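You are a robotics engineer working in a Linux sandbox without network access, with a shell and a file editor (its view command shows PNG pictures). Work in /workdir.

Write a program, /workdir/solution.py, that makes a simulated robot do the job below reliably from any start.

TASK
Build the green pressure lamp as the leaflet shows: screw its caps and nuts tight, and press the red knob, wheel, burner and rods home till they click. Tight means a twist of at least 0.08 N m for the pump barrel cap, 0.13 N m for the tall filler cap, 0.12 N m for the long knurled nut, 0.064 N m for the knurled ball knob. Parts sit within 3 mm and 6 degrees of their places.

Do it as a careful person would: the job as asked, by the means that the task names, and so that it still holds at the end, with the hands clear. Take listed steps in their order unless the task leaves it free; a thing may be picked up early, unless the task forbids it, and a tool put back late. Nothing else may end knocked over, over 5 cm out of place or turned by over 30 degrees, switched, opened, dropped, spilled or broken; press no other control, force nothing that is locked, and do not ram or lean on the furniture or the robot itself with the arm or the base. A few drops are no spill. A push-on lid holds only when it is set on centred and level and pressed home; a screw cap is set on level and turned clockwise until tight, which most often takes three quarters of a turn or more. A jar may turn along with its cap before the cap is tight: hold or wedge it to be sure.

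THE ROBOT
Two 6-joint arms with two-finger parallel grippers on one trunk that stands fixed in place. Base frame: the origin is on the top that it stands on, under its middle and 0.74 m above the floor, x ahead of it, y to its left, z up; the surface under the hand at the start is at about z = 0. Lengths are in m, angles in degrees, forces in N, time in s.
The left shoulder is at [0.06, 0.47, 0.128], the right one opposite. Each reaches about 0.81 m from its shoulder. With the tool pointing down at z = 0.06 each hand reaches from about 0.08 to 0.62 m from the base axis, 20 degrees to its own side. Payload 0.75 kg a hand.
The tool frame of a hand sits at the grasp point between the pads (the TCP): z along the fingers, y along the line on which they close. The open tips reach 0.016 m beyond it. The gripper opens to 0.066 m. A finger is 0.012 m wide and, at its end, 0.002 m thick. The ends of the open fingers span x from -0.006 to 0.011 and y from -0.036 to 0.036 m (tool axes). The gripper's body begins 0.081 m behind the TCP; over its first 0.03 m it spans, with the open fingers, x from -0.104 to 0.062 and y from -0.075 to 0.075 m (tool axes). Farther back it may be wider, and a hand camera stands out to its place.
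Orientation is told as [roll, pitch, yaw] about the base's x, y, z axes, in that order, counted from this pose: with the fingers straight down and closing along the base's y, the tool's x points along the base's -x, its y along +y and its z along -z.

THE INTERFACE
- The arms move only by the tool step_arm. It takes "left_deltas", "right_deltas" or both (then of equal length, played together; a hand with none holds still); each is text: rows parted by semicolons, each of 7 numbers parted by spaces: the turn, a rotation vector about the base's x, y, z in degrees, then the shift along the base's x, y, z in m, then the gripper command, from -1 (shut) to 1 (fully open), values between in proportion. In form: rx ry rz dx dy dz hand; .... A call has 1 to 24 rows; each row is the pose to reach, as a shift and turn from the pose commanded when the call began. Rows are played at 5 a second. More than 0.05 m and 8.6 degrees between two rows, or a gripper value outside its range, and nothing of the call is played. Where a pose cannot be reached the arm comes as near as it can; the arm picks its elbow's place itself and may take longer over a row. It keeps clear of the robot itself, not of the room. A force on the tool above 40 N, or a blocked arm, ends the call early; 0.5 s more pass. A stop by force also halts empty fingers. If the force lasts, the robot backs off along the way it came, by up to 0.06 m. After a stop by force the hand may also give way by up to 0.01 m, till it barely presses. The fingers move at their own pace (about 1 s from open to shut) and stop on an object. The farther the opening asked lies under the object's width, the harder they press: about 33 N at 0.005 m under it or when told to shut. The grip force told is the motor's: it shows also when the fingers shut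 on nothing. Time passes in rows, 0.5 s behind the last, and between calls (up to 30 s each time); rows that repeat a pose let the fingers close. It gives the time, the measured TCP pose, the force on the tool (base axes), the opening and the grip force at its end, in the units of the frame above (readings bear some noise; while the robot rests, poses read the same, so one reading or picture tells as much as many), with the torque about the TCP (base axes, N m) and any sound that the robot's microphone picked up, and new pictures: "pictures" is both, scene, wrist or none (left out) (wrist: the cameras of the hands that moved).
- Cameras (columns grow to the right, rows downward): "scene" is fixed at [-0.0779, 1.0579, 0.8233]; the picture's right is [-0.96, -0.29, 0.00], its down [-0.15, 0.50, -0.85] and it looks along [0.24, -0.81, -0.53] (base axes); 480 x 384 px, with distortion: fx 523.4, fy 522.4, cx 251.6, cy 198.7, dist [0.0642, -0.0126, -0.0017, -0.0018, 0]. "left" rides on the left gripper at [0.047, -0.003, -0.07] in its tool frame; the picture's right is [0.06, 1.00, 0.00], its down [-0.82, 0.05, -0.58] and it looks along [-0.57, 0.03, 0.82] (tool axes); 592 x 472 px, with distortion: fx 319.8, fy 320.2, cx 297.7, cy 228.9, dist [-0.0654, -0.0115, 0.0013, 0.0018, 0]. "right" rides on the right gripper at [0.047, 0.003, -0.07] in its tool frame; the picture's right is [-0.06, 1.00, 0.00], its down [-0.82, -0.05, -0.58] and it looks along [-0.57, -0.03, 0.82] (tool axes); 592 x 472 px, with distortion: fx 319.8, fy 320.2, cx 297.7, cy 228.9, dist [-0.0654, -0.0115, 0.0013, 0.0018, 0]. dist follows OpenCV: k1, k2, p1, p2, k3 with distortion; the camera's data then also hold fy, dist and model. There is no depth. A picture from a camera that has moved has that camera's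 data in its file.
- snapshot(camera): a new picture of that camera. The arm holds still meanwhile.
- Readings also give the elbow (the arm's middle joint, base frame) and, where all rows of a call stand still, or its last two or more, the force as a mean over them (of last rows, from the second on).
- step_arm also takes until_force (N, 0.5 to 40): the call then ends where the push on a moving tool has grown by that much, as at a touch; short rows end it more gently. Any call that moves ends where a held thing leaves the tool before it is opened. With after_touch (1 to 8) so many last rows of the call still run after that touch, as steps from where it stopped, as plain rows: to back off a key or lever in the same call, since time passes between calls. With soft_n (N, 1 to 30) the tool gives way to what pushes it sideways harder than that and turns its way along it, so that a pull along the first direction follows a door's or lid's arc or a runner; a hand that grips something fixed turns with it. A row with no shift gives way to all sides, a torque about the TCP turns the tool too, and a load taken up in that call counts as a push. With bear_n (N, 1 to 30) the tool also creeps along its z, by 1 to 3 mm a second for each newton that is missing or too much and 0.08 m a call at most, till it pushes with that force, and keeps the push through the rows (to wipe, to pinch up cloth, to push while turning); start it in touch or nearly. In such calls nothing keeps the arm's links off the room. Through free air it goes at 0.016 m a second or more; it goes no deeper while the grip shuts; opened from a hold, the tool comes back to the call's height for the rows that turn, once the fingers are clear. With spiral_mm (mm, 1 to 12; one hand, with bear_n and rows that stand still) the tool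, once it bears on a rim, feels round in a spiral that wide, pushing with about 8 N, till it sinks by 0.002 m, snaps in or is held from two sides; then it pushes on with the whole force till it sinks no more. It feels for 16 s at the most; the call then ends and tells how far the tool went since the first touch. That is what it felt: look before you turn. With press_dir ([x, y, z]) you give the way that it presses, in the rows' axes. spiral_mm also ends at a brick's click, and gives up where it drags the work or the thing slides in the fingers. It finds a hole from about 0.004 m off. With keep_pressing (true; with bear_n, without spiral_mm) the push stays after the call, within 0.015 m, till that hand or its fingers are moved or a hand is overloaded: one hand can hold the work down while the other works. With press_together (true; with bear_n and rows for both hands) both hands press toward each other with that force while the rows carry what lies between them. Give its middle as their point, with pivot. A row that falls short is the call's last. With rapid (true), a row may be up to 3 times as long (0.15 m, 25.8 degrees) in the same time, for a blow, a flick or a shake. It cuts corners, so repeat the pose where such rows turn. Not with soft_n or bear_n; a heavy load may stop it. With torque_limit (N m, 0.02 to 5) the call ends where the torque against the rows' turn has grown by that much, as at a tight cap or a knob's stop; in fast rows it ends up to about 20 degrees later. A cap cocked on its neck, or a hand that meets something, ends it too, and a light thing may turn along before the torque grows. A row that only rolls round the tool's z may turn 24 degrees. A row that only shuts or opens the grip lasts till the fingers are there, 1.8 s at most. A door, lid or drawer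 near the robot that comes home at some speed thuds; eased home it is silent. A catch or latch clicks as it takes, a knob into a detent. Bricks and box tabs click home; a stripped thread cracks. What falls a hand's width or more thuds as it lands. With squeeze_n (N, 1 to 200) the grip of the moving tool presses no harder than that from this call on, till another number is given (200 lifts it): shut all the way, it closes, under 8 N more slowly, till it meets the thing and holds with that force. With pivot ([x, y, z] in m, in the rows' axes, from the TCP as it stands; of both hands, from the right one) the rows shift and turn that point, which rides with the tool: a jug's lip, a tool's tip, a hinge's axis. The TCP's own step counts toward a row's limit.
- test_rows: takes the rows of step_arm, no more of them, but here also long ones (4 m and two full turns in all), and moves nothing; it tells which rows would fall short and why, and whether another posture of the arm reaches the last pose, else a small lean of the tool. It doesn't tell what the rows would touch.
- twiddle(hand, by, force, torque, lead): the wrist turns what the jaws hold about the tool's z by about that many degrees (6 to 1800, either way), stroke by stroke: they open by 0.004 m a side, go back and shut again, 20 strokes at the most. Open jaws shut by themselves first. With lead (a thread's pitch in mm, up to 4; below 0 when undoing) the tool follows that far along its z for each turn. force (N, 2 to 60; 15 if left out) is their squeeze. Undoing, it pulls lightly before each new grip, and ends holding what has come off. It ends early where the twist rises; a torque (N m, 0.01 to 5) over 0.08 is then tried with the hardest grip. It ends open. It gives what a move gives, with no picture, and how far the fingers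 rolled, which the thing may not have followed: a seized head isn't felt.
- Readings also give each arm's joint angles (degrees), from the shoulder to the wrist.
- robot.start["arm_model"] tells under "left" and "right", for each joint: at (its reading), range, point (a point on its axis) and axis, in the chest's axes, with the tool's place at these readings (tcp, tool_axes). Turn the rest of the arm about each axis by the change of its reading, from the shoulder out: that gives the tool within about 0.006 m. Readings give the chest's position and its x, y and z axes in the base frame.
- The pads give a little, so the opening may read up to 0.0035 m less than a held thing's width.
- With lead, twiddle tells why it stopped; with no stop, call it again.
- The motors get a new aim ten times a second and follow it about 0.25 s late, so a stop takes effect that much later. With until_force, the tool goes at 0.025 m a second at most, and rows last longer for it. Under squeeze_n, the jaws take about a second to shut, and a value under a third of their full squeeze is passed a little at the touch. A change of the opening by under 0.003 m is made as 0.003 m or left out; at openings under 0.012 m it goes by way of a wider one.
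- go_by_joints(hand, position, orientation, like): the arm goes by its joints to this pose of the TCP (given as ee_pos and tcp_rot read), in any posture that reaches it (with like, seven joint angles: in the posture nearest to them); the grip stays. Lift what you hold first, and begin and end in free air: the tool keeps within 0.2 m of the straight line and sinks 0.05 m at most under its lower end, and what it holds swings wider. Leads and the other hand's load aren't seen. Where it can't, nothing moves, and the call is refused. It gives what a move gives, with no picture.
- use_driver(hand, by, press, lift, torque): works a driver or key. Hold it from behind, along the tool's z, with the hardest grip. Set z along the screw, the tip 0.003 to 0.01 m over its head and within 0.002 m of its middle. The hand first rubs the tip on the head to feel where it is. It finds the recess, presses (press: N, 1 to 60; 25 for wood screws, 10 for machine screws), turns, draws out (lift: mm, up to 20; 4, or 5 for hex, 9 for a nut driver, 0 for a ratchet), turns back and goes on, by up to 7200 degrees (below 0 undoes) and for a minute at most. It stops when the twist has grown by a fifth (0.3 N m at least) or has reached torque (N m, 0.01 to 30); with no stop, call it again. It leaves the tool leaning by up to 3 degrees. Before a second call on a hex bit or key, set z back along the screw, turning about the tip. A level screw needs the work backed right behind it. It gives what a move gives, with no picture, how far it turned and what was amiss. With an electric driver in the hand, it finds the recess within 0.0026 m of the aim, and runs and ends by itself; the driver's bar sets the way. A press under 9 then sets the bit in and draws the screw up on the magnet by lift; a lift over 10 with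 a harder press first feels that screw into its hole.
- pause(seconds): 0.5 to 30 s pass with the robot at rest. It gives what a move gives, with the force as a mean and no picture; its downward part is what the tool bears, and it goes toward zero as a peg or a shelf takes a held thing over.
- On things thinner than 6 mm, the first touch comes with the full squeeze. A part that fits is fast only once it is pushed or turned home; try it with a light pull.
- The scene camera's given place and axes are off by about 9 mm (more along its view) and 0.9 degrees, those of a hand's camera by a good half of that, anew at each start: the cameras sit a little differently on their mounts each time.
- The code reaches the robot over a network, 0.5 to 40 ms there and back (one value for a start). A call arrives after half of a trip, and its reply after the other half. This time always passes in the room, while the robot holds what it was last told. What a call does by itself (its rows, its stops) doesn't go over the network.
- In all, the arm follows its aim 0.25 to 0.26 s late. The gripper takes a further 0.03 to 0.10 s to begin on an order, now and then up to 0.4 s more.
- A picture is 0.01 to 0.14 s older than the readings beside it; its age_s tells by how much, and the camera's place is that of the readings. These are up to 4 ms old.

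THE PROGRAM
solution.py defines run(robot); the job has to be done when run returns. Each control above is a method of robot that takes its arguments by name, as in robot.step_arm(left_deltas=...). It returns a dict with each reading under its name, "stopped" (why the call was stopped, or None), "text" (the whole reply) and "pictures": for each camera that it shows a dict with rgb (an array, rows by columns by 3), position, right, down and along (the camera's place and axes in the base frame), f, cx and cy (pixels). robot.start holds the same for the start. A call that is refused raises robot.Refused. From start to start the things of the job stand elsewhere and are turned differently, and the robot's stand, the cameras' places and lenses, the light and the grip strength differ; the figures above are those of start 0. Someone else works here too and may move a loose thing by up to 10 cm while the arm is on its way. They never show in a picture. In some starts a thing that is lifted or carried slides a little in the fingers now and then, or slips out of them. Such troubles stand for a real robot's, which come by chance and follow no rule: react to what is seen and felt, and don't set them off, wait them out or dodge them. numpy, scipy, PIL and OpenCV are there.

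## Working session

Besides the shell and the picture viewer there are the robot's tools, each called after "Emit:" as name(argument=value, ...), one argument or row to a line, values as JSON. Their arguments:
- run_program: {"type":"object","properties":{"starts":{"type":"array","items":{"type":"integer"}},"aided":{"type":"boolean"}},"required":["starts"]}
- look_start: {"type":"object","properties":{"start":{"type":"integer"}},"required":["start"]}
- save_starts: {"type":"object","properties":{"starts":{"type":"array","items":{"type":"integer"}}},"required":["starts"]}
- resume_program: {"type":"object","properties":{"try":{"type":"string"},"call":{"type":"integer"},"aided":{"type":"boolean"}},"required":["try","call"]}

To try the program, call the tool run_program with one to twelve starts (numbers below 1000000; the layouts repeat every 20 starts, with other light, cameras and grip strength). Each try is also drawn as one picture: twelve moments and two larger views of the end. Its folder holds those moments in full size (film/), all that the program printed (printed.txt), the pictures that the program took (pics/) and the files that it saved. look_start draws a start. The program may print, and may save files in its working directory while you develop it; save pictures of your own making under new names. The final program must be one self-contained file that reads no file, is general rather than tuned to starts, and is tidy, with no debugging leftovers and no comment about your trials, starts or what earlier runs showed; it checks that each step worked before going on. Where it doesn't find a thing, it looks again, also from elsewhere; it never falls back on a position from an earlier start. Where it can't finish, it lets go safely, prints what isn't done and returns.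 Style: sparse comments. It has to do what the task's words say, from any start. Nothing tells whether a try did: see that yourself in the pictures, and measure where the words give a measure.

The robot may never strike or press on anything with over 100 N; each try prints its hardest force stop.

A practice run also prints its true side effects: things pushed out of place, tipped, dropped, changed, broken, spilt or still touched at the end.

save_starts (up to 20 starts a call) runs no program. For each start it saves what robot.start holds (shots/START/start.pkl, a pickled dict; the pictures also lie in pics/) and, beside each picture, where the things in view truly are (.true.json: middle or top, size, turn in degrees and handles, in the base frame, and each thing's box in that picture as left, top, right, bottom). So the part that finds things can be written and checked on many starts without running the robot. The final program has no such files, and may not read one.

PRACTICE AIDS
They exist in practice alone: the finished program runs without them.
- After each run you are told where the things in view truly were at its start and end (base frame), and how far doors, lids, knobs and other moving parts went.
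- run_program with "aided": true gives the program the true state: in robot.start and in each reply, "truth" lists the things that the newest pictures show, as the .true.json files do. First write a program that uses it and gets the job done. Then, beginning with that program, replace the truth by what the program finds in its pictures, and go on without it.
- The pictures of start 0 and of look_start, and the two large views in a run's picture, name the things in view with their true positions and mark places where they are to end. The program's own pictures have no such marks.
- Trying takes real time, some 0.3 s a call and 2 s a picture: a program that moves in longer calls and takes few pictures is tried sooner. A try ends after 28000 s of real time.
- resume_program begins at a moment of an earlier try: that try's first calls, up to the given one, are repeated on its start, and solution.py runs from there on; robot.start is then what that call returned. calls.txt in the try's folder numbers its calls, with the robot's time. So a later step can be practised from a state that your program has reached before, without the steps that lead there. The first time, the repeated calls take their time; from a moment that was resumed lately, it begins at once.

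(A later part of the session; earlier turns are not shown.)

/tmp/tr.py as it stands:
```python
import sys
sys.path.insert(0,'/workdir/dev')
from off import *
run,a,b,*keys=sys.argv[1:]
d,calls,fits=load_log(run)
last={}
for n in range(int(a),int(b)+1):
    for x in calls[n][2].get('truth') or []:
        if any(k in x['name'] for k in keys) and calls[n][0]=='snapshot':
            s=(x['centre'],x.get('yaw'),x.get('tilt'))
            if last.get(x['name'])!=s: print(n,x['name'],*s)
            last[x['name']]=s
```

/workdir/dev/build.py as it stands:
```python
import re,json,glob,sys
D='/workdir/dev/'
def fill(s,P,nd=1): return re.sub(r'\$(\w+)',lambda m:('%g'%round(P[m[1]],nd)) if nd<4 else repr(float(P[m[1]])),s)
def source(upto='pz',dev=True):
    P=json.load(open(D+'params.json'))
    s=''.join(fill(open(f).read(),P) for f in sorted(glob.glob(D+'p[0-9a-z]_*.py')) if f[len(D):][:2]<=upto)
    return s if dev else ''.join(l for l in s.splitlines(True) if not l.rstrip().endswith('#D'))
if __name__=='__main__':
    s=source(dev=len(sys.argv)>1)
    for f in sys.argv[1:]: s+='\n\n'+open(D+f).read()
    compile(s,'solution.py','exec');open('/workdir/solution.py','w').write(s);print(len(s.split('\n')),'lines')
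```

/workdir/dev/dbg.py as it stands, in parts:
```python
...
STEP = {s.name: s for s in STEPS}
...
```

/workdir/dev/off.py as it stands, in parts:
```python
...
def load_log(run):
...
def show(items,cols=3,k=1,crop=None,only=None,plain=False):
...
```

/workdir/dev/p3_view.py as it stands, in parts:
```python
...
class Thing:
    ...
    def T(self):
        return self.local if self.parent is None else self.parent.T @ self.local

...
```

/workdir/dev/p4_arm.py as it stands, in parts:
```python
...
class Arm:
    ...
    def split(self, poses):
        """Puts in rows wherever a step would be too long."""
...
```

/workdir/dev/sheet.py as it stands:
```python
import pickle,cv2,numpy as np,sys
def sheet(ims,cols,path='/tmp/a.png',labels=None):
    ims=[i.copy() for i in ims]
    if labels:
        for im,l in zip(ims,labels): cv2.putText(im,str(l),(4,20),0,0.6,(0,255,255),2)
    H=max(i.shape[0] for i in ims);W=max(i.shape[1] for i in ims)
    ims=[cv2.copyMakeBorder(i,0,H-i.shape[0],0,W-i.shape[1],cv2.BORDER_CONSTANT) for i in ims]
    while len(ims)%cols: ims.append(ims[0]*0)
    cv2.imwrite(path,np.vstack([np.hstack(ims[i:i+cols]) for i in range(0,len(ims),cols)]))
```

```bash
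cd /workdir/dev; sed -n 1,80p off.py; cat > /tmp/v.py <<'E'
from off import *
show([('016_start57',[1308,1309,1324,1325,1329,1330])],cols=2,k=2,crop=None)
E
grep -n "def show" -A30 off.py | head -5
```

```text
import pickle,json,sys,os,time,glob
sys.path.insert(0,'/workdir/dev')
import build
say=truly=lambda *a:None
def pose(T): return '(%.1f %.1f %.1f|%.1f %.1f %.1f)' % (*T[:3, 3] / MM, *rotvec(T[:3, :3]) / DEG)
exec(build.source())
from sheet import sheet
if os.path.exists('/tmp/a.png'): os.remove('/tmp/a.png')
np.set_printoptions(precision=2,suppress=True,linewidth=200)
class Fake:
    class Refused(Exception): pass
    def __init__(s,start): s.start=start;s.now=start
    def step_arm(s,**k): return s.now
    def snapshot(s,camera): return s.now
def draw(view,E,k=1,crop=None,col=(255,0,255),gam=.8):
    im=(255*(view.rgb[:,:,::-1].clip(0,255)/255)**gam).astype(np.uint8)
    im=cv2.resize(im,None,fx=k,fy=k,interpolation=cv2.INTER_CUBIC)
    if E is not None:
        u,v=view.pixels(E.uv)
        for a,b in zip((u+.5)*k-.5,(v+.5)*k-.5): cv2.circle(im,(int(a*16),int(b*16)),int(11 if k<3 else 18),col,-1,cv2.LINE_AA,4)
    if crop is not None:
        c=np.array(view.pixels(view.project(np.array([crop[0]]))))[:,0]*k; h=crop[1]
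        im=cv2.getRectSubPix(im,(2*h,2*h),(float(c[0]),float(c[1])))
    return im[::-1,::-1]
NAMES={'leather-cupped plunger':'plunger','fuel strainer':'strainer','perforated collar':'collar','burner plate':'plate','brass heat baffle':'baffle','straight generator':'generator','clean glass globe':'globe','frame top ring':'ring','green enamel hood':'hood','pump barrel cap':'pump cap','red pump knob':'knob','tall filler cap':'filler cap','black valve handwheel':'wheel','long knurled nut':'nut','twin-mantle burner':'burner','frame rod':'rod'}
def truth_of(st):
    o={}
    for f in glob.glob(f'/workdir/shots/{st%20}/pics/*.true.json'):
        j=json.load(open(f))
        for t in (j if isinstance(j,list) else j.get('things',j.get('truth'))): o[NAMES.get(t['name'],t['name'])]=t
    return o
def origin(tr): return np.array([tr['plate']['centre'][0]-.110,tr['plate']['centre'][1]-.175,0])
def load_log(run):
    d=glob.glob(f'/workdir/runs/{run}')[0];f=open(d+'/log.pkl','rb');L=[]
    try:
        while 1: L.append(pickle.load(f))
    except (EOFError,pickle.UnpicklingError): pass
    calls={};fits={};n=0
    for a,b,c in L:
        if a=='start': calls[0]=('start',{},c)
        elif a=='fit': fits.setdefault(b,[]).append(c)
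        elif a!='note' and not isinstance(c,str): n+=1;calls[n]=(a,b,c)
    return d,calls,fits
def pic(d,calls,n,cam=None):
    P=calls[n][2]['pictures'];cam=cam or list(P)[0]
    k=sum(cam in calls[i][2]['pictures'] for i in range(n))
    F=sorted(glob.glob(f'{d}/pics/*_{cam}.png'),key=lambda f:int(os.path.basename(f).split('_')[0]))
    return {**P[cam],'rgb':cv2.imread(F[k])[:,:,::-1]}
def logged_view(d,calls,fits,n,k=-1):
    f=fits[n][k];v=View(pic(d,calls,n),f['T'],(4.78,.235,-.415));v.n=n;v.side=f['side']
    v.things={m:Thing(m,SHAPES[m.rstrip(' 1234')],T) for m,T in f['things'].items()}
    v.fingers=[Thing('finger',FINGERS[s],T@frame(s*Y*o/2)) for T,o in f['hand'].values() for s in(-1,1)]
    v.scene=[*v.things.values(),*v.fingers];v.fitted=f['fitted'];return v
def show(items,cols=3,k=1,crop=None,only=None,plain=False):
    ims=[];lab=[]
    for run,ns in items:
        d,calls,fits=load_log(run)
        for n in ns:
            if n in fits:
                v=logged_view(d,calls,fits,n);th=[t for t in v.scene if only is None or t.name in only]
                c=None if crop is None else ((apply(v.things[crop[0]].T,np.array(crop[1])*MM) if isinstance(crop[0],str) else np.array(crop[1])*MM),crop[2])
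                if plain: ims.append(draw(v,None,k,c));lab.append(n)
                ims.append(draw(v,Edges(v,th,v.scene,4),k,c))
            else: ims.append(pic(d,calls,n)['rgb'][::-1,::-1,::-1])
            lab.append(f'{run[-3:]} {n}')
    sheet(ims,cols,labels=lab)
class Replay:
    class Refused(Exception): pass
    def __init__(s,run):
        s.d,s.calls,s.fits=load_log(run);s.n=0;s.start=s.calls[0][2]
    def next_view(s,w):
        while s.n+1 in s.calls:
            a,k,r=s.calls[s.n+1]
            if a=='snapshot':
                v=w.snap(w.left if k['camera']=='left' else w.right);v.n=s.n;return v
            w.call('step_arm')
    def step_arm(s,**k): s.n+=1;return s.calls[s.n][2]
    def snapshot(s,camera): s.n+=1;return {'pictures':{camera:pic(s.d,s.calls,s.n)}}
def joint_log(run,side,n0,n1):
    d,calls,fits=load_log(run)
54:def show(items,cols=3,k=1,crop=None,only=None,plain=False):
55-    ims=[];lab=[]
56-    for run,ns in items:
57-        d,calls,fits=load_log(run)
58-        for n in ns:
```

```bash
cd /workdir; R=016 /tmp/seg 57 "rod 1" | awk -F/ '$1>=1296 && $1<=1331' | cut -c1-170
```

```text
1296/1285   fit r1295 21 0.56 [975] cam 0.9 
1296/1285   fit l1296 21 0.59 [1382] cam 0.1 
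1296/1285   fit r1295 ['finger', 'finger'] 0.00 [] cam 0.0 
1296/1285   fit r1295l1296 ['rod 1'] 0.81 [142] cam 0.0 rod 1 1.0
1296/1285    observe rod 1 True (4.9 384.1 58.0|-0.2 0.5 -0.2) local (37.4 -0.3 70.2|-109.8 -110.5 29.6)
1299/1290   fit r1298 21 0.55 [955] cam 0.0 
1299/1290   fit l1299 21 0.47 [742] cam 0.2 
1299/1290   fit r1298 ['finger', 'finger'] 0.52 [79] cam 0.0 
1299/1290   fit r1298l1299 ['rod 1'] 0.63 [76, 135] cam 0.0 rod 1 0.9
1299/1290    observe rod 1 True (50.8 24.6 152.6|-0.4 0.1 24.8) local (37.7 -0.4 69.3|-110.0 -110.7 29.1)
1300/1291      creep [ 0.68 -0.05 -4.05  0.31  0.03 -0.  ] [ 0.    0.42  0.    0.12 -0.06  0.  ] [-1.  1.  1.  1. -1. -1.] [ 0.4 -0.3  2.5]
1301/1292      creep [-0.04 -0.86  0.79 -0.54 -0.01  0.02] [-0.05  0.    0.    0.   -0.17  0.  ] [-1.  1.  1.  1. -1. -1.] [-3.4  4.8 -2.2]
1304/1293   fit r1303 21 0.54 [950] cam 0.0 
1304/1293   fit l1304 21 0.46 [779] cam 0.2 
1304/1293   fit r1303 ['finger', 'finger'] 0.52 [84] cam 0.0 
1304/1293   fit r1303l1304 ['rod 1'] 0.66 [72, 140] cam 0.0 
1304/1293    observe rod 1 True (51.1 24.1 141.3|0.5 -0.1 24.7) local (37.7 -0.3 69.4|-110.0 -110.8 29.1)
1305/1294      creep [ 0.39  0.64 -2.92  0.18 -0.28 -0.  ] [ 0.05  0.    0.52  0.   -0.41  0.21] [ 1. -1.  1. -1. -1.  1.] [ 5.5 -9.7  1.3]
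1306/1294      creep [-0.55  0.56 -2.55  0.46 -0.1   0.03] [ 0.    0.    0.42 -0.03 -0.22  0.  ] [ 1. -1.  1. -1. -1.  1.] [  6.1 -10.1   3.7]
1309/1295   fit r1308 21 0.54 [950] cam 0.0 
1309/1295   fit l1309 21 0.48 [787] cam 0.2 
1309/1295   fit r1308 ['finger', 'finger'] 0.52 [83] cam 0.0 
1309/1295   fit r1308l1309 ['rod 1'] 0.63 [72, 141] cam 0.0 
1309/1295    observe rod 1 True (50.9 23.8 138.9|-0.3 0.3 24.8) local (37.7 -0.2 69.5|-110.0 -110.7 29.3)
1309/1295      creep [-0.21 -0.33 -1.77  0.34 -0.11 -0.  ] [ 0.    0.    0.35 -0.09 -0.37  0.  ] [ 1. -1.  1. -1. -1.  1.] [ 6.1 -9.7  3.5]
1310/1296      creep [-0.35 -0.58 -0.92  0.36 -0.09 -0.03] [ 0.    0.    0.2  -0.17 -0.25  0.16] [ 1. -1.  1. -1. -1.  1.] [ 7.  -9.6  2.5]
1311/1297      creep [-0.37 -0.47  0.    0.37 -0.09 -0.04] [ 0.    0.    0.   -0.13 -0.04  0.  ] [ 1. -1.  1. -1. -1.  1.] [ 5.7 -8.7  2.7]
1312/1298      creep [ 0.42 -0.15 -0.11  0.36 -0.08  0.05] [ 0.03  0.    0.05  0.   -0.12  0.  ] [ 1. -1.  1. -1. -1.  1.] [ 4.9 -7.3  2.4]
1313/1298    gate 0 (50.2 23.6 137.3|-0.4 0.3 24.8) off [-0.44  0.18  2.21]
1313/1298      creep [  0.44  -0.18 -10.     0.39  -0.06  -0.  ] [ 0.    0.    1.89  0.   -1.94  0.1 ] [ 1. -1.  1. -1. -1.  1.] [ 4.8 -7.9  2. ]
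1314/1300      creep [-0.46  0.56 -3.52  0.63  0.1  -0.18] [ 0.    0.    0.61 -0.06 -0.44  0.26] [ 1. -1.  1. -1. -1.  1.] [ 5.4 -8.2  2.7]
1315/1300      creep [ 1.03  0.96 -2.5   0.68 -0.04  0.25] [ 0.14  0.    0.45  0.   -0.4   0.  ] [ 1. -1.  1. -1. -1.  1.] [ 5.4 -8.   1.6]
1316/1301      creep [-0.14  0.06 -2.5   0.74 -0.03  0.25] [ 0.    0.    0.46 -0.03 -0.44  0.  ] [ 1. -1.  1. -1. -1.  1.] [ 5.3 -8.5  1.8]
1317/1302      creep [-0.85  0.55 -2.5   0.97  0.12  0.18] [ 0.    0.    0.41 -0.09 -0.2   0.  ] [ 1. -1.  1. -1. -1.  1.] [ 5.2 -7.9  4.1]
1318/1303      creep [-0.82  0.54 -2.5   1.15  0.09 -0.09] [ 0.    0.    0.41 -0.13 -0.2   0.27] [ 1. -1.  1. -1. -1.  1.] [ 7.1 -8.9  5.4]
1319/1304      creep [-0.78  0.5  -2.5   1.31  0.12 -0.2 ] [ 0.    0.    0.41 -0.15 -0.22  0.38] [ 1. -1.  1. -1. -1.  1.] [ 5.3 -6.5  4.2]
1320/1304      creep [-0.38  0.2  -2.5   1.46  0.23  0.19] [ 0.    0.    0.44 -0.06 -0.37  0.  ] [ 1. -1.  1. -1. -1.  1.] [ 5.5 -8.4  7.9]
1321/1305      creep [ 0.28 -0.24 -2.5   1.79  0.43  0.21] [ 0.    0.    0.49  0.   -0.59  0.  ] [ 1. -1.  1. -1. -1.  1.] [ 3.3 -1.9  6. ]
1322/1306      creep [ 0.49 -0.6  -2.5   1.74  0.37  0.22] [ 0.    0.    0.52  0.   -0.72  0.  ] [ 1. -1.  1. -1. -1.  1.] [ 2.  -3.3  5.2]
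1323/1307    down (50.7 23.6 125.1|-2.2 -0.0 24.6) short -1.1 [ 4.  -6.7 11.5]
1325/1307   fit r1324 21 0.54 [944] cam 0.1 
1325/1307   fit l1325 21 0.48 [745] cam 0.2 
1325/1307   fit r1324 ['finger', 'finger'] 0.49 [84] cam 0.0 
1325/1307   fit r1324l1325 ['rod 1'] 0.69 [57, 121] cam 0.0 
1325/1307    observe rod 1 True (50.8 23.6 125.0|-2.0 -0.1 24.7) local (37.7 -0.2 69.7|-109.9 -110.6 29.5)
1328/1310    >> step_arm None heard: thud, thud
1330/1310   fit r1329 21 0.55 [944] cam 0.1 plunger 0.7 wheel 0.6 knob 0.7 pump cap 0.7 filler cap 0.7 strainer 0.7
1330/1310   fit l1330 21 0.48 [888] cam 0.3 
1330/1310   fit r1329l1330 ['rod 1'] 0.23 [111, 120] cam 0.0 rod 1 1.4
1330/1310   fit r1329l1330 ['rod 1'] 0.24 [111, 120] cam 0.0 rod 1 1.5
1330/1310   fit r1329l1330 ['rod 1'] 0.22 [116, 133] cam 0.0 rod 1 5.2
1330/1310    observe rod 1 False (51.0 22.7 126.2|-2.0 -0.1 23.9) local (42.4 41.7 114.0|-2.0 -0.6 45.0)
```

```bash
cd /workdir/dev; cat > /tmp/v.py <<'E'
from off import *
show([('016_start57',[1308,1324,1325,1329])],cols=4,k=2.5,crop=('tank',(42,42,150),230),only=['plate','rod 1','finger'],plain=True)
E
OMP_NUM_THREADS=1 PYTHONPATH=$PYTHONPATH:. python /tmp/v.py; python /tmp/tr.py 016_start57 1300 1335 rod plate | head -20
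```

```text
1303 burner plate [0.307, -0.032, 0.128] -120.0 0
1303 frame rod [0.215, 0.31, 0.059] -90.0 0
1324 burner plate [0.307, -0.031, 0.128] -120.0 0
1329 burner plate [0.307, -0.032, 0.128] -120.0 0
```

View /tmp/a.png

```text
The path /tmp/a.png does not exist. Please provide a valid path.
```

```bash
cd /workdir/dev; cat sheet.py; OMP_NUM_THREADS=1 PYTHONPATH=$PYTHONPATH:. python /tmp/v.py; ls -la /tmp/a.png; cat /tmp/tr.py
```

```text
import pickle,cv2,numpy as np,sys
def sheet(ims,cols,path='/tmp/a.png',labels=None):
    ims=[i.copy() for i in ims]
    if labels:
        for im,l in zip(ims,labels): cv2.putText(im,str(l),(4,20),0,0.6,(0,255,255),2)
    H=max(i.shape[0] for i in ims);W=max(i.shape[1] for i in ims)
    ims=[cv2.copyMakeBorder(i,0,H-i.shape[0],0,W-i.shape[1],cv2.BORDER_CONSTANT) for i in ims]
    while len(ims)%cols: ims.append(ims[0]*0)
    cv2.imwrite(path,np.vstack([np.hstack(ims[i:i+cols]) for i in range(0,len(ims),cols)]))
-rw-r--r-- 1 agent agent 1962283 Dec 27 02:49 /tmp/a.png
import sys
sys.path.insert(0,'/workdir/dev')
from off import *
run,a,b,*keys=sys.argv[1:]
d,calls,fits=load_log(run)
last={}
for n in range(int(a),int(b)+1):
    for x in calls[n][2].get('truth') or []:
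        if any(k in x['name'] for k in keys) and calls[n][0]=='snapshot':
            s=(x['centre'],x.get('yaw'),x.get('tilt'))
            if last.get(x['name'])!=s: print(n,x['name'],*s)
            last[x['name']]=s
```

View /tmp/a.png

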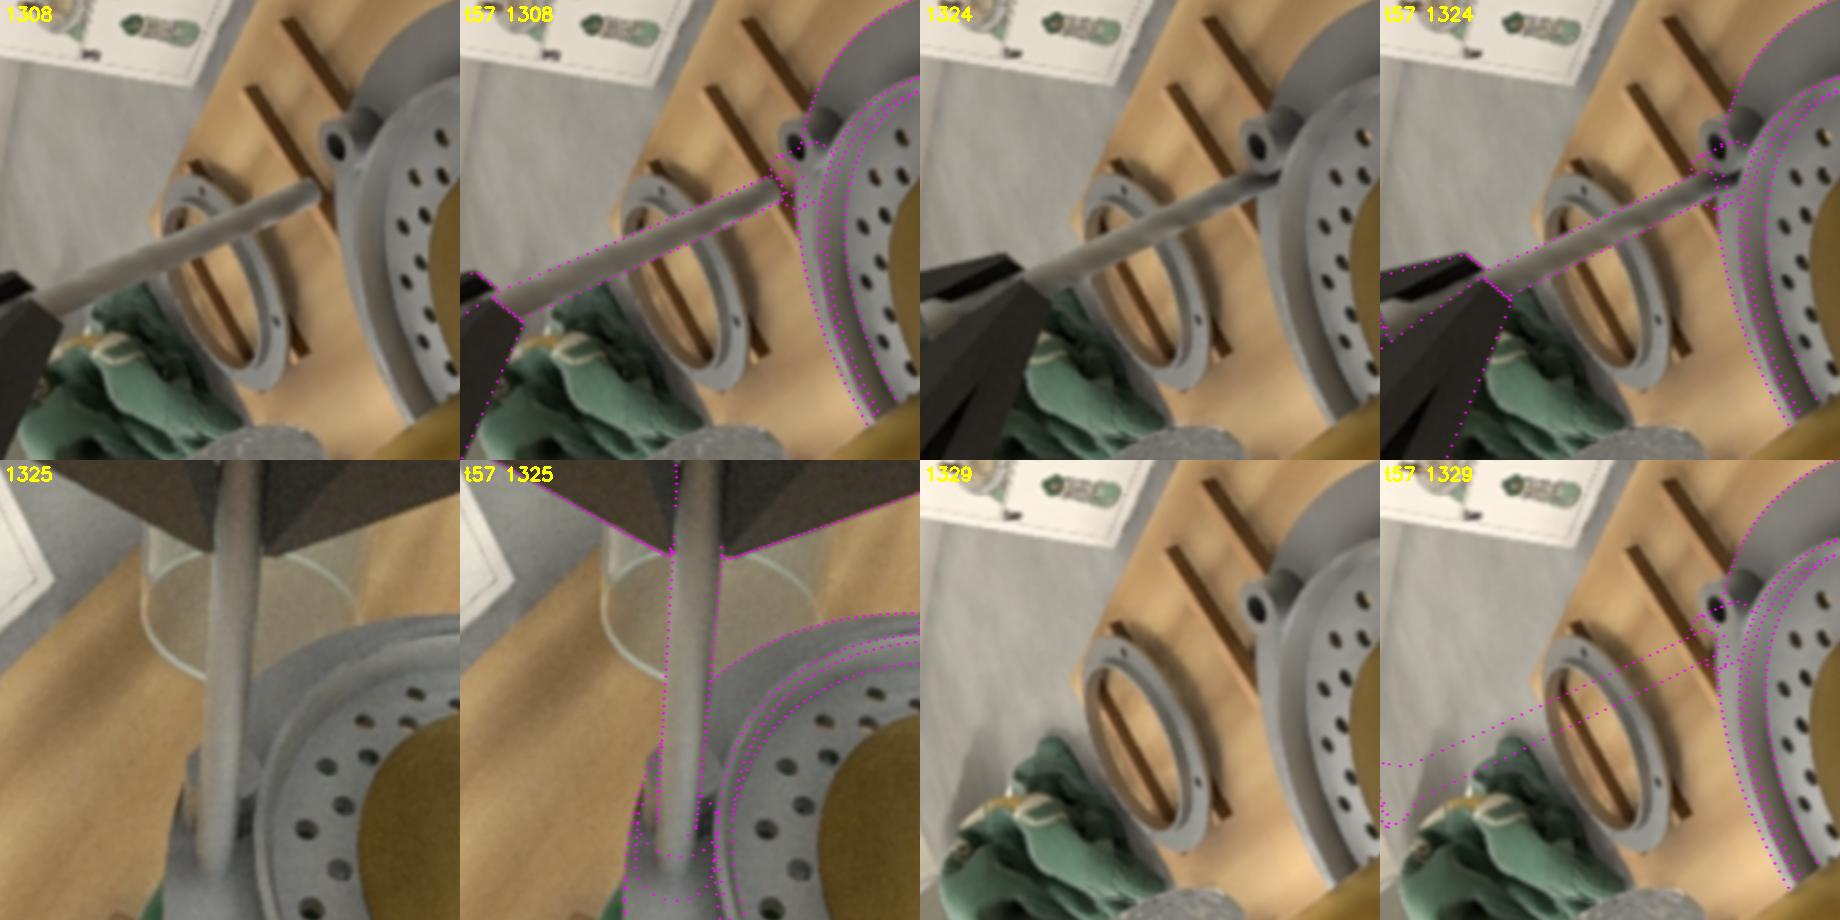

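```bash
cd /workdir/dev; cat p5_world.py; cat > /tmp/v.py <<'E'
from off import *
import re
for s in (55,56,57,58,59,60,61,62,63,64,66,69):
    run='016_start%d'%s
    d,calls,fits=load_log(run)
    marks=[(int(l.split('/')[0]),l.split('STEP ')[1].strip()) for l in open(d+'/out.txt') if ' STEP ' in l]
    tr={};out=[]
    last=None;est=None
    M=dict(marks)
    for n in sorted(calls):
        for x in calls[n][2].get('truth') or []:
            if x['name']=='burner plate' and calls[n][0]=='snapshot': last=x['yaw']
        if n in fits: est=fits[n][-1]['things']
        if n in M and M[n] in('baffle','generator','nut','burner','rod 1','rod 2','globe','ball') and last is not None:
            yaw=lambda T:np.degrees(np.arctan2(T[1,0],T[0,0]))
            out.append('%s t%.0f p%.0f k%.0f'%(M[n][:5],last+90,yaw(est['plate']),yaw(est['tank'])))
    print(s,' | '.join(out))
E
OMP_NUM_THREADS=1 PYTHONPATH=$PYTHONPATH:. python /tmp/v.py
```

```text
# ---------------------------------------------------------------- the filter

RANDOM = np.random.default_rng(1)


def explore(J, offsets, merit, S, reach):
    """The pose change that best matches the edges, by rounds of ever finer random trials."""
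    k = RANDOM.permutation(len(J))[:260]
    J, s, inverse = J[k], np.arange(-reach - 4, reach + 5), np.linalg.inv(S)
    trials = RANDOM.normal(size=(150 * reach, len(S))) @ np.linalg.cholesky(S).T
    trials[0] = 0
    for width in np.geomspace(max(reach / 7, 1.5), 1.0, 3 + reach // 8):
        table = (merit[k, None] * np.exp(-0.5 * ((s[:, None] - offsets[k, None]) / width) ** 2)).max(2)
        table[:, [0, -1]] = table.mean(1, keepdims=True) / 2
        table = np.log(1 + table / (table.mean(1, keepdims=True) + 0.1))
        at = np.clip(trials @ J.T + reach + 4.5, 0, len(s) - 1).astype(int)
        score = table[np.arange(len(k)), at].sum(1) * min(0.5, 50 / len(k))
        score -= 0.5 * (trials @ inverse * trials).sum(1)
        best = trials[np.argsort(-score)[:40]]
        scatter = np.linalg.cholesky(np.linalg.inv(4 * inverse + J.T @ J / len(k) / (0.6 * width) ** 2))
        trials = np.r_[best, np.repeat(best, 20, 0) + RANDOM.normal(size=(800, len(S))) @ scatter.T]
    return best[0]


def match(J, offsets, merit, S, z0, d):
    """Draws the change d to the nearest edges; z0 is how far the prior's middle lies behind."""
    for sigma in np.geomspace(1.4, 0.6, 7):
        w = merit * np.exp(-0.5 * ((offsets - (J @ d)[:, None]) / sigma) ** 2)
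        w = w / (w.sum(1, keepdims=True) + 0.15)
        H = (J.T * w.sum(1)) @ J / (2 * sigma) ** 2
        pull = np.linalg.solve(np.eye(len(S)) + H @ S, J.T @ (w * offsets).sum(1) / (2 * sigma) ** 2 + H @ z0)
        d = S @ pull - z0
    return d, pull, H, w.sum(1)


class World:
    """Both arms' errors and all parts' poses, in one Kalman filter that is fed with edges."""

    def __init__(self, robot):
        self.robot, self.members, self.P, self.sounds = robot, [], np.zeros((0, 0)), []
        self.troubles = Trouble, robot.Refused, ValueError, np.linalg.LinAlgError
        self.last_seen, self.fixed, self.setbacks = {}, set(), 0
        self.arms = [Arm(self, side, robot.start) for side in ('left', 'right')]
        self.left, self.right = self.arms
        self.left.other, self.right.other = self.right, self.left
        for arm in self.arms:
            arm.correct(arm.errors, np.r_[-0.335, 0.055, np.zeros(28)])
            self.enrol(arm, arm.UNKNOWN)
        self.loosen(50, 1.5)
        self.board = Thing('board', SHAPES['board'])
        self.kit = {name: Thing(name, SHAPES[name.rstrip(' 1234')]) for name in ('tank', *PARTS)}
        self.things = {'board': self.board}

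    def call(self, control, **arguments):
        reply = self.listen(getattr(self.robot, control)(**arguments))
        for arm in self.arms:
            arm.read(reply)
            keep, k = np.exp(-arm.travel / 0.6), np.arange(len(self.P))[arm.slot][arm.DRIFT]
            self.P[k] *= keep
            self.P[:, k] *= keep
            self.P[np.ix_(k, k)] += (1 - keep ** 2) * arm.WANDER
            arm.correct(np.r_[arm.errors[:-6], keep * arm.errors[-6:]], 0)
        return reply

    def listen(self, reply):
        self.sounds += [line for line in reply['text'].splitlines() if line.startswith('heard')]
        return reply

    def clicked(self):
        return any(word in sound for sound in self.sounds for word in ('snap', 'click'))

    def enrol(self, member, cov):
        member.slot = slice(len(self.P), len(self.P) + len(cov))
        self.members.append(member)
        self.P = block_diag(self.P, cov)

    def loosen(self, shift, turn):
        """Allows for the board having slid."""
        A = np.zeros((len(self.P), 6))
        for arm in self.arms:
            A[arm.slot][arm.BASE] = lever(-arm.base[:3, 3])
        self.P += A @ spread([shift, shift, 0], [0, 0, turn]) @ A.T

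    def put(self, name, local, cov, parent=None):
        """Enters a part afresh."""
        thing = self.things[name] = self.kit[name]
        if thing.slot is None:
            self.enrol(thing, cov)
        thing.local, thing.parent = local, parent
        self.P[thing.slot], self.P[:, thing.slot] = 0, 0
        self.P[thing.slot, thing.slot] = cov
        return thing

    def lose(self, thing):
        thing.local, thing.parent = self.things.pop(thing.name).T, None
        self.last_seen[thing.name] = thing.T

    def update(self, H, miss, noise):
        gain = self.P @ H.T @ np.linalg.inv(H @ self.P @ H.T + noise)
        for member in self.members:
            member.correct(member.state(), (gain @ miss)[member.slot])
        self.P = self.P - gain @ H @ self.P

    def blur(self, thing, cov):
        self.P[thing.slot, thing.slot] += cov

    def jostle(self, shift):
        """Allows for the tank having turned and slid between its cleats, and the board with it."""
        self.blur(self.things['tank'], spread([shift, shift, 0], [0, 0, shift]))
        self.loosen(0.3 * shift, 0.05 * shift)

    def save(self):
        return self.P.copy(), [member.state() for member in self.members]

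    def load(self, saved):
        self.P = saved[0].copy()
        for member, state in zip(self.members, saved[1]):
            member.correct(state, np.zeros(len(self.P))[member.slot])

    def scene(self, eye):
        return [*self.things.values(), *self.left.fingers, *self.right.fingers, *eye.other.bulk(eye.other.q, 0)[2:]]

    def snap(self, arm):
        reply = self.listen(self.robot.snapshot(camera=arm.side))
        arm.view = view = View(reply['pictures'][arm.side], arm.camera(), arm.wood)
        view.arm, view.placed = arm, True
        return view

    def stamp(self, view):
        """Notes where the camera and the hands are now thought to have been for the picture."""
        arm, other = view.arm, view.arm.other
        view.T, view.hands = arm.camera(), arm.bulk(arm.q, arm.opening)[:2] + other.bulk(other.q, other.opening)

    def stack(self, host):
        """A thing with all that stands firm on it."""
        return [host] + [t for t in self.things.values() if t.parent is host and t.firm]

    def register(self, view, things=None, need=0.43):
        """Fits the picture to what stands firm, with growing allowance for a shoved lamp and for the arm's errors."""
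        things = things or [t for t in self.things.values() if t.firm]
        best = before = self.save()
        most = 0.85 * need
        for shove, doubt in ((0, 0), (6, 0), (1, 0.1), (2, 0.2), (4, 0.4), (4, 0.4), (7, 0.7)):
            self.load(before)
            self.P[view.arm.slot, view.arm.slot] += doubt ** 2 * view.arm.UNKNOWN
            self.loosen(20 * doubt, 2 * doubt)
            self.jostle(shove)
            if shove and not doubt:
                self.fit([view], self.stack(self.things['tank']))
            share = self.fit([view], things, few=40 * (shove > 0)) - (0.1 * need + 0.1 * doubt) * (shove > 0)
            if share > most:
                best, most = self.save(), share
            if most > need or shove and best is not before:
                break
        self.load(best)
        self.stamp(view)
        return best is not before

    def fit(self, views, things, need=0.0, floor=spread(0.1, 0.1), few=0):
        """Fits the things' edges to the pictures. Returns the share that matched, counting few more that did not;
        under need, nothing changes."""
        n, before = len(self.P), self.save()
        dx, share = np.zeros(n), 0.0
        for turn in range(4):
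            blocks, A, seen = [], [], []
            for view in views:
                view.T, eye = view.arm.camera(), view.arm.camera_sway(n)
                edges = Edges(view, things, self.scene(view.arm), 6.0 if len(things) > 2 else 4.0)
                seen += [(view, edges)] * (len(edges.P) > 0)
                for i in np.unique(edges.owner):
                    P, g = edges.P[edges.owner == i], edges.push[edges.owner == i]
                    blocks.append(np.c_[g, np.cross(P - P.mean(0), g)])
                    A.append(lever(-P.mean(0)) @ (things[i].sway(n) - eye))
            if sum(len(block) for block in blocks) < 12:
                share = 0.0
                break
            J, A = block_diag(*blocks), np.vstack(A)
            S, z0 = A @ self.P @ A.T + np.kron(np.eye(len(blocks)), floor), A @ dx
            if turn == 0:
                doubt = np.percentile(np.sqrt(((J @ S) * J).sum(1)), 90)
            reach = int(np.clip(2.5 * doubt + 2.5, 3, 45))
            offsets, merit = (np.vstack(v) for v in zip(*[crossings(*pair, reach, 3 if reach < 10 else 6) for pair in seen]))
            d = np.zeros(len(S))
            if doubt > 1.3:
                near = np.linalg.inv(np.linalg.inv(S) + (turn > 0) * J.T @ J / len(J) / (0.5 * doubt) ** 2)
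                d = explore(J, offsets, merit, near, reach)
            d, pull, H, hits = match(J, offsets, merit, S, z0, d)
            dx, share = self.P @ A.T @ pull, hits.sum() / (len(hits) + few)
            for member, state in zip(self.members, before[1]):
                member.correct(state, dx[member.slot])
            doubt = min(doubt, np.percentile(np.abs(J @ d), 90)) / 4
            if doubt < 0.5:
                break
        if share <= need:
            self.load(before)
        else:
            K = self.P @ A.T
            self.P = self.P - K @ np.linalg.solve(np.eye(len(S)) + H @ S, H @ K.T)
            self.P = (self.P + self.P.T) / 2
        for view in views:
            self.stamp(view)
        self.count = [len(edges.P) for _, edges in seen]  #D
        return share
55 baffl t-22 p-22 k-22
56 baffl t-10 p-11 k-12 | gener t-11 p-11 k-12 | nut t-11 p-11 k-12 | burne t-11 p-11 k-12 | rod 1 t-11 p-10 k-12 | rod 2 t-11 p-11 k-12 | globe t-11 p-11 k-12 | ball t-11 p-11 k-12
57 baffl t-8 p-8 k-8 | gener t-8 p-8 k-8 | nut t-8 p-8 k-8 | burne t-30 p-19 k-19 | rod 1 t-30 p-20 k-20
58 baffl t-7 p-7 k-7 | gener t-7 p-7 k-7 | nut t-7 p-7 k-7 | burne t-9 p-9 k-10 | rod 1 t-9 p-9 k-10 | rod 2 t-9 p-9 k-10 | globe t-9 p-10 k-10 | ball t-10 p-10 k-10
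59 baffl t-3 p-3 k-4 | gener t-3 p-3 k-4 | nut t-3 p-3 k-4 | burne t-3 p-3 k-4 | rod 1 t-3 p-3 k-4 | rod 2 t-4 p-4 k-5 | globe t-4 p-4 k-5 | ball t-4 p-4 k-5
60 baffl t-15 p-15 k-16 | gener t-15 p-15 k-16 | nut t-15 p-15 k-16 | burne t-23 p-18 k-20 | rod 1 t-23 p-19 k-21 | rod 2 t-23 p-20 k-21 | globe t-22 p-22 k-23 | ball t-22 p-21 k-22
61 baffl t-13 p-13 k-13 | gener t-13 p-13 k-13 | nut t-13 p-13 k-13 | burne t-22 p-22 k-22 | rod 1 t-22 p-22 k-22 | rod 2 t-22 p-22 k-23 | globe t-22 p-22 k-23 | ball t-22 p-22 k-23
62 baffl t-16 p-17 k-16 | gener t-17 p-17 k-16 | nut t-17 p-17 k-16 | burne t-14 p-14 k-13 | rod 1 t-14 p-14 k-13
63 baffl t1 p1 k0 | gener t1 p1 k0 | nut t1 p1 k0 | burne t-15 p-3 k-3 | rod 1 t-15 p-4 k-4
64 baffl t-4 p-4 k-5 | gener t-4 p-4 k-5 | nut t-4 p-4 k-5 | burne t-8 p-8 k-9 | rod 1 t-8 p-8 k-10 | rod 2 t-8 p-8 k-9 | globe t-8 p-8 k-9 | ball t-8 p-8 k-10
66 baffl t-6 p-6 k-8 | gener t-6 p-6 k-8 | nut t-6 p-6 k-8 | burne t-10 p-10 k-12 | rod 1 t-10 p-10 k-11 | rod 2 t-10 p-10 k-11 | globe t-11 p-11 k-12 | ball t-11 p-11 k-12
69 baffl t-6 p-6 k-5 | gener t-6 p-6 k-5 | nut t-6 p-6 k-5 | burne t-6 p-6 k-6 | rod 1 t-6 p-7 k-6 | rod 2 t-6 p-6 k-6 | globe t-6 p-6 k-6 | ball t-6 p-6 k-6
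```

```bash
cd /workdir; grep -n "^def track" -A26 dev/p6_find.py; for s in 57 63; do echo "== $s"; R=016 /tmp/seg $s nut | awk '/hold/{f=1} f' | grep -v "creep\|fit\|observe" | cut -c1-150 | awk '/turn (True|False)/{n++; if(n%3) next} {print}' | head -70; done
```

```text
173:def track(views, part, near, far):
174-    """Fits one part to pictures. It is taken to have moved far only where that explains them clearly better.
175-    Returns whether it was seen."""
176-    world, need = views[0].arm.world, enough(part)
177-    before = world.save()
178-    best, most = before, max(need - 0.15, 0.26)
179-    for cov, handicap in ((near, 0.0), (0.2 * far, 0.08), (far, 0.13)):
180-        world.load(before)
181-        world.blur(part, cov)
182-        share = world.fit(views, world.stack(part)) - handicap
183-        if share > most:
184-            best, most = world.save(), share
185-        if most > need + 0.15:
186-            break
187-    world.load(best)
188-    return best is not before
== 57
958/941   hold left cost 8.2 lean 8 turn 255 angle 120 [-67.26  34.12  53.22   2.77  85.95 -75.46]
958/941   hold right cost 4.8 lean 0 turn 210 angle 105 [ 64.66  27.54  63.45  -1.15  87.35 -28.07]
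958/941   watch 54 best 2.60 own 0.07 far 0.25 slope 14
972/961    at grasp (-0.4 0.3 3.1|0.0 -0.1 -0.2)
974/962    gripped opening 20.2 [-1.2 -4.8 -0.9]
979/967    stroke False borne 0.00 (-27.1 -0.2 119.7|0.7 0.3 -44.6) tank (-7.4 0.3 12.3|-0.1 0.1 -8.1)
985/974    gripped opening 19.0 [-1.1 -5.2 -1.2]
986/976      turn True 105.0 104.4 [-35.41   3.49 153.47] [0.2 0.2 0.6] twist -0.02 lag 0.49 op 18.6 [(109.0, 0.148)]
990/978    stroke False borne 0.00 (-26.9 -0.5 119.6|0.4 0.0 -44.7) tank (-7.5 0.5 12.3|-0.1 0.1 -7.3)
996/985    gripped opening 19.0 [-0.9 -2.5 -0.4]
1001/988    stroke False borne 0.00 (-26.5 -0.5 119.6|0.6 -0.2 -44.6) tank (-7.6 0.5 12.3|-0.1 0.1 -6.7)
1002/991      turn True 0.0 0.4 [-36.27   1.47 162.14] [-0.8 -0.2 -0.8] twist -0.06 lag -1.06 op 26.7 [(12.0, 0.146)]
1007/996    gripped opening 19.5 [-0.5 -4.8 -1. ]
1012/999    stroke False borne 0.00 (-26.4 -0.5 119.1|0.5 -0.5 -44.7) tank (-7.2 0.7 12.3|-0.1 0.1 -6.3)
1017/1006    gripped opening 19.9 [-3.2 -9.7 -5.9]
1018/1008      turn True 105.0 104.4 [-35.33   2.98 152.82] [-3.6 -9.3 -5.1] twist -0.02 lag 0.43 op 20.0 [(174.0, 0.146)]
1022/1010    stroke False borne 0.00 (-26.4 -0.5 118.6|0.5 -1.0 -44.6) tank (-7.0 0.8 12.3|-0.1 0.1 -6.0)
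1028/1016    gripped opening 18.9 [-2.7 -9.2 -3.6]
1033/1020    stroke False borne 0.00 (-26.3 -0.4 118.6|0.7 -1.5 -44.7) tank (-7.4 0.8 12.3|-0.1 0.1 -6.1)
1034/1022      turn True 0.0 0.6 [-35.9    3.55 164.9 ] [3.1 8.7 2.6] twist -0.04 lag -1.14 op 26.6 [(67.0, 0.145)]
1039/1028    gripped opening 18.8 [-1.6 -7.  -4.2]
1044/1031    stroke False borne 0.01 (-26.3 -0.5 118.4|0.4 -1.7 -44.8) tank (-7.6 1.3 12.3|-0.1 0.1 -6.8)
1050/1038    gripped opening 19.5 [ 0.9 -1.   0.8]
1051/1041      turn True 105.0 104.2 [-36.98   3.   152.97] [-1.9 -3.4 -3.5] twist -0.03 lag 0.69 op 18.8 [(-125.0, 0.146)]
1055/1042    stroke False borne 0.00 (-26.2 -0.5 117.9|0.2 -1.8 -44.8) tank (-7.3 0.3 12.3|-0.1 0.1 -6.2)
1061/1049    gripped opening 19.7 [-2.5 -9.5 -6.2]
1066/1054    stroke False borne 0.00 (-26.1 -0.5 117.6|0.4 -1.8 -44.8) tank (-7.2 1.0 12.3|-0.1 0.1 -5.9)
1067/1056      turn True 0.0 0.2 [-35.47   3.15 162.04] [-0.5 -2.  -1.7] twist 0.00 lag -0.89 op 26.9 [(145.0, 0.144)]
1072/1061    gripped opening 19.9 [-1.5 -6.  -2.4]
1077/1064    stroke False borne 0.01 (-25.9 -0.5 116.8|0.3 -1.8 -44.8) tank (-7.5 0.5 12.3|-0.1 0.1 -6.0)
1083/1072    gripped opening 19.7 [-1.2 -6.4 -2.1]
1084/1074      turn True 105.0 104.7 [-35.86   3.02 151.67] [-1.3 -3.  -2.6] twist -0.00 lag 0.25 op 18.8 [(-73.0, 0.144)]
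1088/1076    stroke False borne 0.00 (-26.3 -0.4 116.7|0.5 -1.8 -44.8) tank (-7.0 0.0 12.3|-0.1 0.1 -6.4)
1094/1082    gripped opening 19.0 [-2.2 -7.  -4.4]
1099/1086    stroke False borne 0.00 (-26.3 -0.4 116.5|0.4 -1.9 -44.8) tank (-7.1 0.5 12.3|-0.1 0.1 -6.5)
1100/1088      turn True 0.0 0.2 [-35.05   3.08 158.62] [4.2 7.7 3.3] twist -0.01 lag -0.96 op 26.9 [(-168.0, 0.143)]
1105/1094    gripped opening 19.7 [-2.3 -9.  -4.2]
1110/1097    stroke False borne 0.00 (-26.5 -0.3 116.0|0.6 -1.9 -44.8) tank (-6.5 0.4 12.3|-0.1 0.1 -6.2)
1116/1105    gripped opening 19.0 [-0.9 -5.9 -2. ]
1117/1108      turn True 64.0 63.4 [-35.99   2.13 150.35] [-2.  -4.7 -3.4] twist 0.00 lag 0.51 op 19.0 [(19.0, 0.144)]
1122/1113    stroke False borne 0.00 (-26.1 -0.5 115.8|0.5 -2.0 -44.8) tank (-7.5 0.9 12.3|-0.1 0.1 -7.2)
1128/1120    gripped opening 18.8 [2.6 2.4 0. ]
1129/1124      turn True 64.0 63.7 [-36.18   3.53 152.9 ] [ 0.5 -1.3  0.7] twist -0.01 lag 0.16 op 18.8 [(-84.0, 0.143)]
1134/1129    stroke False borne 0.01 (-26.1 -0.6 115.5|0.4 -2.0 -44.8) tank (-7.5 1.1 12.3|-0.1 0.1 -7.3)
1140/1136    gripped opening 19.9 [-0.9 -5.6 -2.7]
1141/1143      turn True 64.0 63.2 [-36.01   3.45 148.67] [-2.7 -6.9 -9.8] twist 0.07 lag 0.67 op 18.6 [(-171.0, 0.144)]
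1144/1146      turn True 68.5 67.8 [-35.6    4.7  148.53] [ 1.6  0.6 -3.5] twist 0.14 lag 0.55 op 18.6 [(-175.0, 0.144)]
1147/1148      turn True 73.0 72.0 [-35.61   4.71 148.53] [ 1.3  1.3 -5. ] twist 0.14 lag 0.81 op 18.6 [(-178.0, 0.144)]
1150/1150      turn True 77.5 76.7 [-35.62   4.8  148.55] [ 1.9  1.4 -4.7] twist 0.13 lag 0.66 op 18.8 [(178.0, 0.144)]
1156/1153    stroke False borne 0.15 (-26.2 -0.4 115.2|0.8 -1.9 -44.8) tank (-4.9 0.5 12.3|-0.1 0.1 -17.6)
1157/1155      turn True 0.0 0.5 [-33.18   4.11 156.94] [4.6 7.7 3.9] twist -0.06 lag -1.35 op 27.0 [(177.0, 0.142)]
1162/1160    gripped opening 20.0 [-3.8 -8.  -3.2]
1165/1163      turn True 4.5 4.0 [-30.88   6.69 151.9 ] [0.1 2.  2. ] twist 0.03 lag -0.04 op 19.7 [(174.0, 0.142)]
1168/1165      turn True 9.0 8.6 [-31.02   6.71 151.8 ] [-3.2 -7.5 -2.8] twist 0.01 lag -0.21 op 19.5 [(174.0, 0.142)]
1169/1167    >> step_arm stopped in row 7 (right hand): the torque grew by the amount asked; the commanded pose is now the measured one stopped in row
1171/1169      turn True 32.1 30.0 [-31.43   7.78 152.31] [2.9 6.1 6.7] twist 0.15 lag 2.06 op 18.6 [(168.0, 0.142)]
1174/1171      turn True 36.6 34.8 [-31.35   7.8  152.27] [2.9 5.3 4.3] twist 0.17 lag 1.78 op 18.6 [(165.0, 0.142)]
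1177/1173      turn True 41.1 39.1 [-31.23   7.86 152.38] [-0.6 -3.6  0.8] twist 0.14 lag 1.96 op 18.6 [(162.0, 0.142)]
1183/1177    stroke False borne 0.19 (-26.1 1.2 115.0|2.0 -0.4 -44.8) tank (-5.0 -0.5 12.3|-0.0 0.1 -20.0)
1184/1178      turn True 0.0 -2.6 [-31.29   8.41 155.15] [-0.3 -1.1 -3.6] twist -0.04 lag 0.51 op 26.6 [(160.0, 0.142)]
1189/1183    gripped opening 19.5 [ 2.4  2.9 -0.6]
1192/1185      turn True 4.5 3.6 [-27.75   7.77 145.48] [-0.8 -6.3 -5. ] twist 0.16 lag 2.14 op 19.5 [(157.0, 0.143)]
1195/1188      turn True 9.0 7.9 [-27.     9.08 145.65] [ 2.7  0.6 -0.7] twist 0.17 lag 2.34 op 19.5 [(152.0, 0.143)]
1198/1190      turn True 13.5 12.3 [-26.63   9.18 145.83] [3.1 0.6 0.1] twist 0.23 lag 2.44 op 19.5 [(148.0, 0.144)]
1202/1192    stroke True borne 0.21 (-26.3 1.2 114.1|1.9 -0.3 -44.8) tank (-3.5 -1.0 12.3|-0.0 0.1 -19.4)
1205/1195 RESULT nut True 408s (-26.4 1.0 113.7|2.0 -0.2 -44.8) []
1205/1195 CHECKPOINT nut
== 63
964/923   hold left cost 6.1 lean 4 turn 300 angle 180 [ -64.74   37.44   47.04   -2.94   91.49 -118.6 ]
964/923   hold right cost 2.4 lean 0 turn 225 angle 180 [ 61.98  27.28  63.8    2.7   87.92 -48.64]
964/923   watch 51 best 2.48 own 0.29 far 0.19 slope 14
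976/939    at grasp (-0.1 0.0 1.2|-0.7 -0.0 -0.0)
978/941    gripped opening 19.6 [ 0.8  2.1 -0.3]
983/946    stroke False borne 0.00 (-27.0 0.2 119.6|1.0 0.4 -73.0) tank (-0.7 2.3 12.2|-0.1 0.1 1.4)
989/952    gripped opening 19.6 [4.  8.7 5.2]
990/956      turn True 180.0 179.2 [-29.02   0.5  145.86] [-1.7 -1.6 -0.1] twist -0.00 lag 0.74 op 19.6 [(-100.0, 0.147)]
994/957    stroke False borne 0.00 (-26.9 0.2 118.9|0.8 0.1 -73.0) tank (-3.4 1.0 12.2|-0.1 0.1 0.3)
1000/964    gripped opening 19.6 [1.9 5.  0.5]
1005/970    stroke False borne 0.00 (-26.9 0.3 118.7|0.5 -0.3 -73.1) tank (-5.9 0.4 12.2|-0.1 0.1 -0.1)
1006/973      turn True 0.0 0.1 [-30.81  -1.02 145.77] [2.2 4.4 2. ] twist -0.04 lag -1.00 op 26.6 [(79.0, 0.145)]
1011/976    gripped opening 19.6 [4.3 9.2 7.3]
1016/982    stroke False borne 0.00 (-26.9 0.1 117.6|0.4 -0.5 -73.1) tank (-5.9 0.2 12.3|-0.1 0.1 0.1)
1022/988    gripped opening 19.6 [-0.7 -2.  -0.5]
1023/992      turn True 180.0 179.6 [-31.76  -0.61 145.46] [-2.6 -6.8 -1.2] twist -0.06 lag 0.35 op 19.6 [(75.0, 0.144)]
1027/993    stroke False borne 0.00 (-26.8 -0.0 116.7|-0.1 -1.1 -73.1) tank (-5.7 0.6 12.3|-0.1 0.1 -0.1)
1033/1000    gripped opening 19.6 [2.1 3.9 0.8]
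1038/1005    stroke False borne 0.00 (-26.7 -0.1 116.3|-0.3 -1.5 -73.1) tank (-6.1 0.4 12.3|-0.1 0.1 -0.2)
1039/1008      turn True 0.0 -0.3 [-32.06  -1.38 142.54] [2.6 5.  1. ] twist -0.05 lag -0.32 op 26.6 [(-105.0, 0.144)]
1044/1012    gripped opening 19.6 [3.3 8.3 2.3]
1049/1017    stroke False borne 0.00 (-26.8 -0.3 115.6|-0.6 -1.6 -73.1) tank (-6.2 0.3 12.3|-0.1 0.1 -1.0)
1055/1024    gripped opening 19.6 [-0.6 -0.1  0.8]
1056/1027      turn True 64.0 63.6 [-31.74   1.56 143.8 ] [-2.  -4.9 -0.9] twist -0.00 lag 0.33 op 19.6 [(11.0, 0.143)]
1062/1036    stroke False borne 0.04 (-26.8 -0.4 115.4|-0.8 -1.8 -73.1) tank (-6.0 0.4 12.3|-0.1 0.1 -1.0)
1063/1039      turn True 0.0 0.4 [-30.93  -1.14 142.61] [4.5 8.9 3.8] twist -0.04 lag -1.18 op 26.6 [(-104.0, 0.142)]
1068/1043    gripped opening 19.6 [4.2 7.  1.7]
1069/1046    >> step_arm stopped in row 6 (right hand): the torque grew by the amount asked; the commanded pose is now the measured one stopped in row
1071/1048      turn True 21.3 19.8 [-32.54   0.95 140.21] [2.1 4.4 1.4] twist 0.14 lag 1.45 op 19.6 [(-124.0, 0.142)]
1074/1050      turn True 25.8 24.2 [-32.58   0.99 140.2 ] [2.3 3.7 1.5] twist 0.13 lag 1.59 op 19.6 [(-129.0, 0.142)]
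1077/1052      turn True 30.3 29.0 [-32.27   0.77 140.24] [ 0.6  0.  -1. ] twist 0.12 lag 1.23 op 19.6 [(-133.0, 0.142)]
1083/1055    stroke False borne 0.16 (-26.9 -0.5 114.6|-0.9 -1.2 -73.2) tank (-5.6 -0.4 12.3|-0.1 0.1 -1.5)
1084/1057      turn True 0.0 -2.0 [-32.49   2.47 143.8 ] [-0.8 -1.3 -2.9] twist -0.07 lag 0.41 op 26.6 [(-136.0, 0.142)]
1089/1061    gripped opening 19.6 [ 2.1  3.8 -1.7]
1092/1063      turn True 4.5 3.4 [-31.01  -1.19 145.17] [ 2.5  1.2 -2.5] twist 0.12 lag 1.54 op 19.6 [(-139.0, 0.143)]
1095/1065      turn True 9.0 8.0 [-30.42  -1.28 145.58] [-0.7 -4.2 -3.4] twist 0.11 lag 1.43 op 19.6 [(-143.0, 0.143)]
1098/1068      turn True 13.5 12.2 [-30.41  -1.18 145.7 ] [ 4.1  3.7 -0.4] twist 0.16 lag 1.68 op 19.6 [(-147.0, 0.143)]
1103/1070    stroke False borne 0.17 (-26.7 0.8 114.4|-1.3 -1.3 -73.2) tank (-3.5 -2.2 12.3|-0.1 0.1 -4.0)
1108/1075    gripped opening 19.2 [-0.3 -0.6 -3. ]
1109/1075      turn True 1.5 0.8 [-29.99   1.07 146.06] [-2.6 -5.  -5.5] twist 0.05 lag 1.06 op 19.2 [(-149.0, 0.142)]
1112/1078      turn True 6.0 4.7 [-28.64   0.81 146.5 ] [ 1.3 -0.1 -1.6] twist 0.15 lag 1.60 op 19.2 [(-151.0, 0.143)]
1115/1080      turn True 10.5 9.5 [-26.83   0.22 146.98] [ 0.4 -4.9 -4.3] twist 0.18 lag 1.33 op 19.2 [(-155.0, 0.143)]
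1118/1082      turn True 15.0 13.8 [-26.68   0.48 147.37] [ 1.7 -0.8 -2.4] twist 0.16 lag 1.53 op 19.2 [(-159.0, 0.144)]
1123/1084    stroke True borne 0.18 (-26.8 1.1 113.7|-1.3 -1.5 -73.3) tank (-0.7 -3.3 12.3|-0.1 0.1 -3.4)
1126/1088 RESULT nut True 279s (-26.6 1.2 113.7|-1.5 -1.6 -73.3) []
1126/1088 CHECKPOINT nut
```

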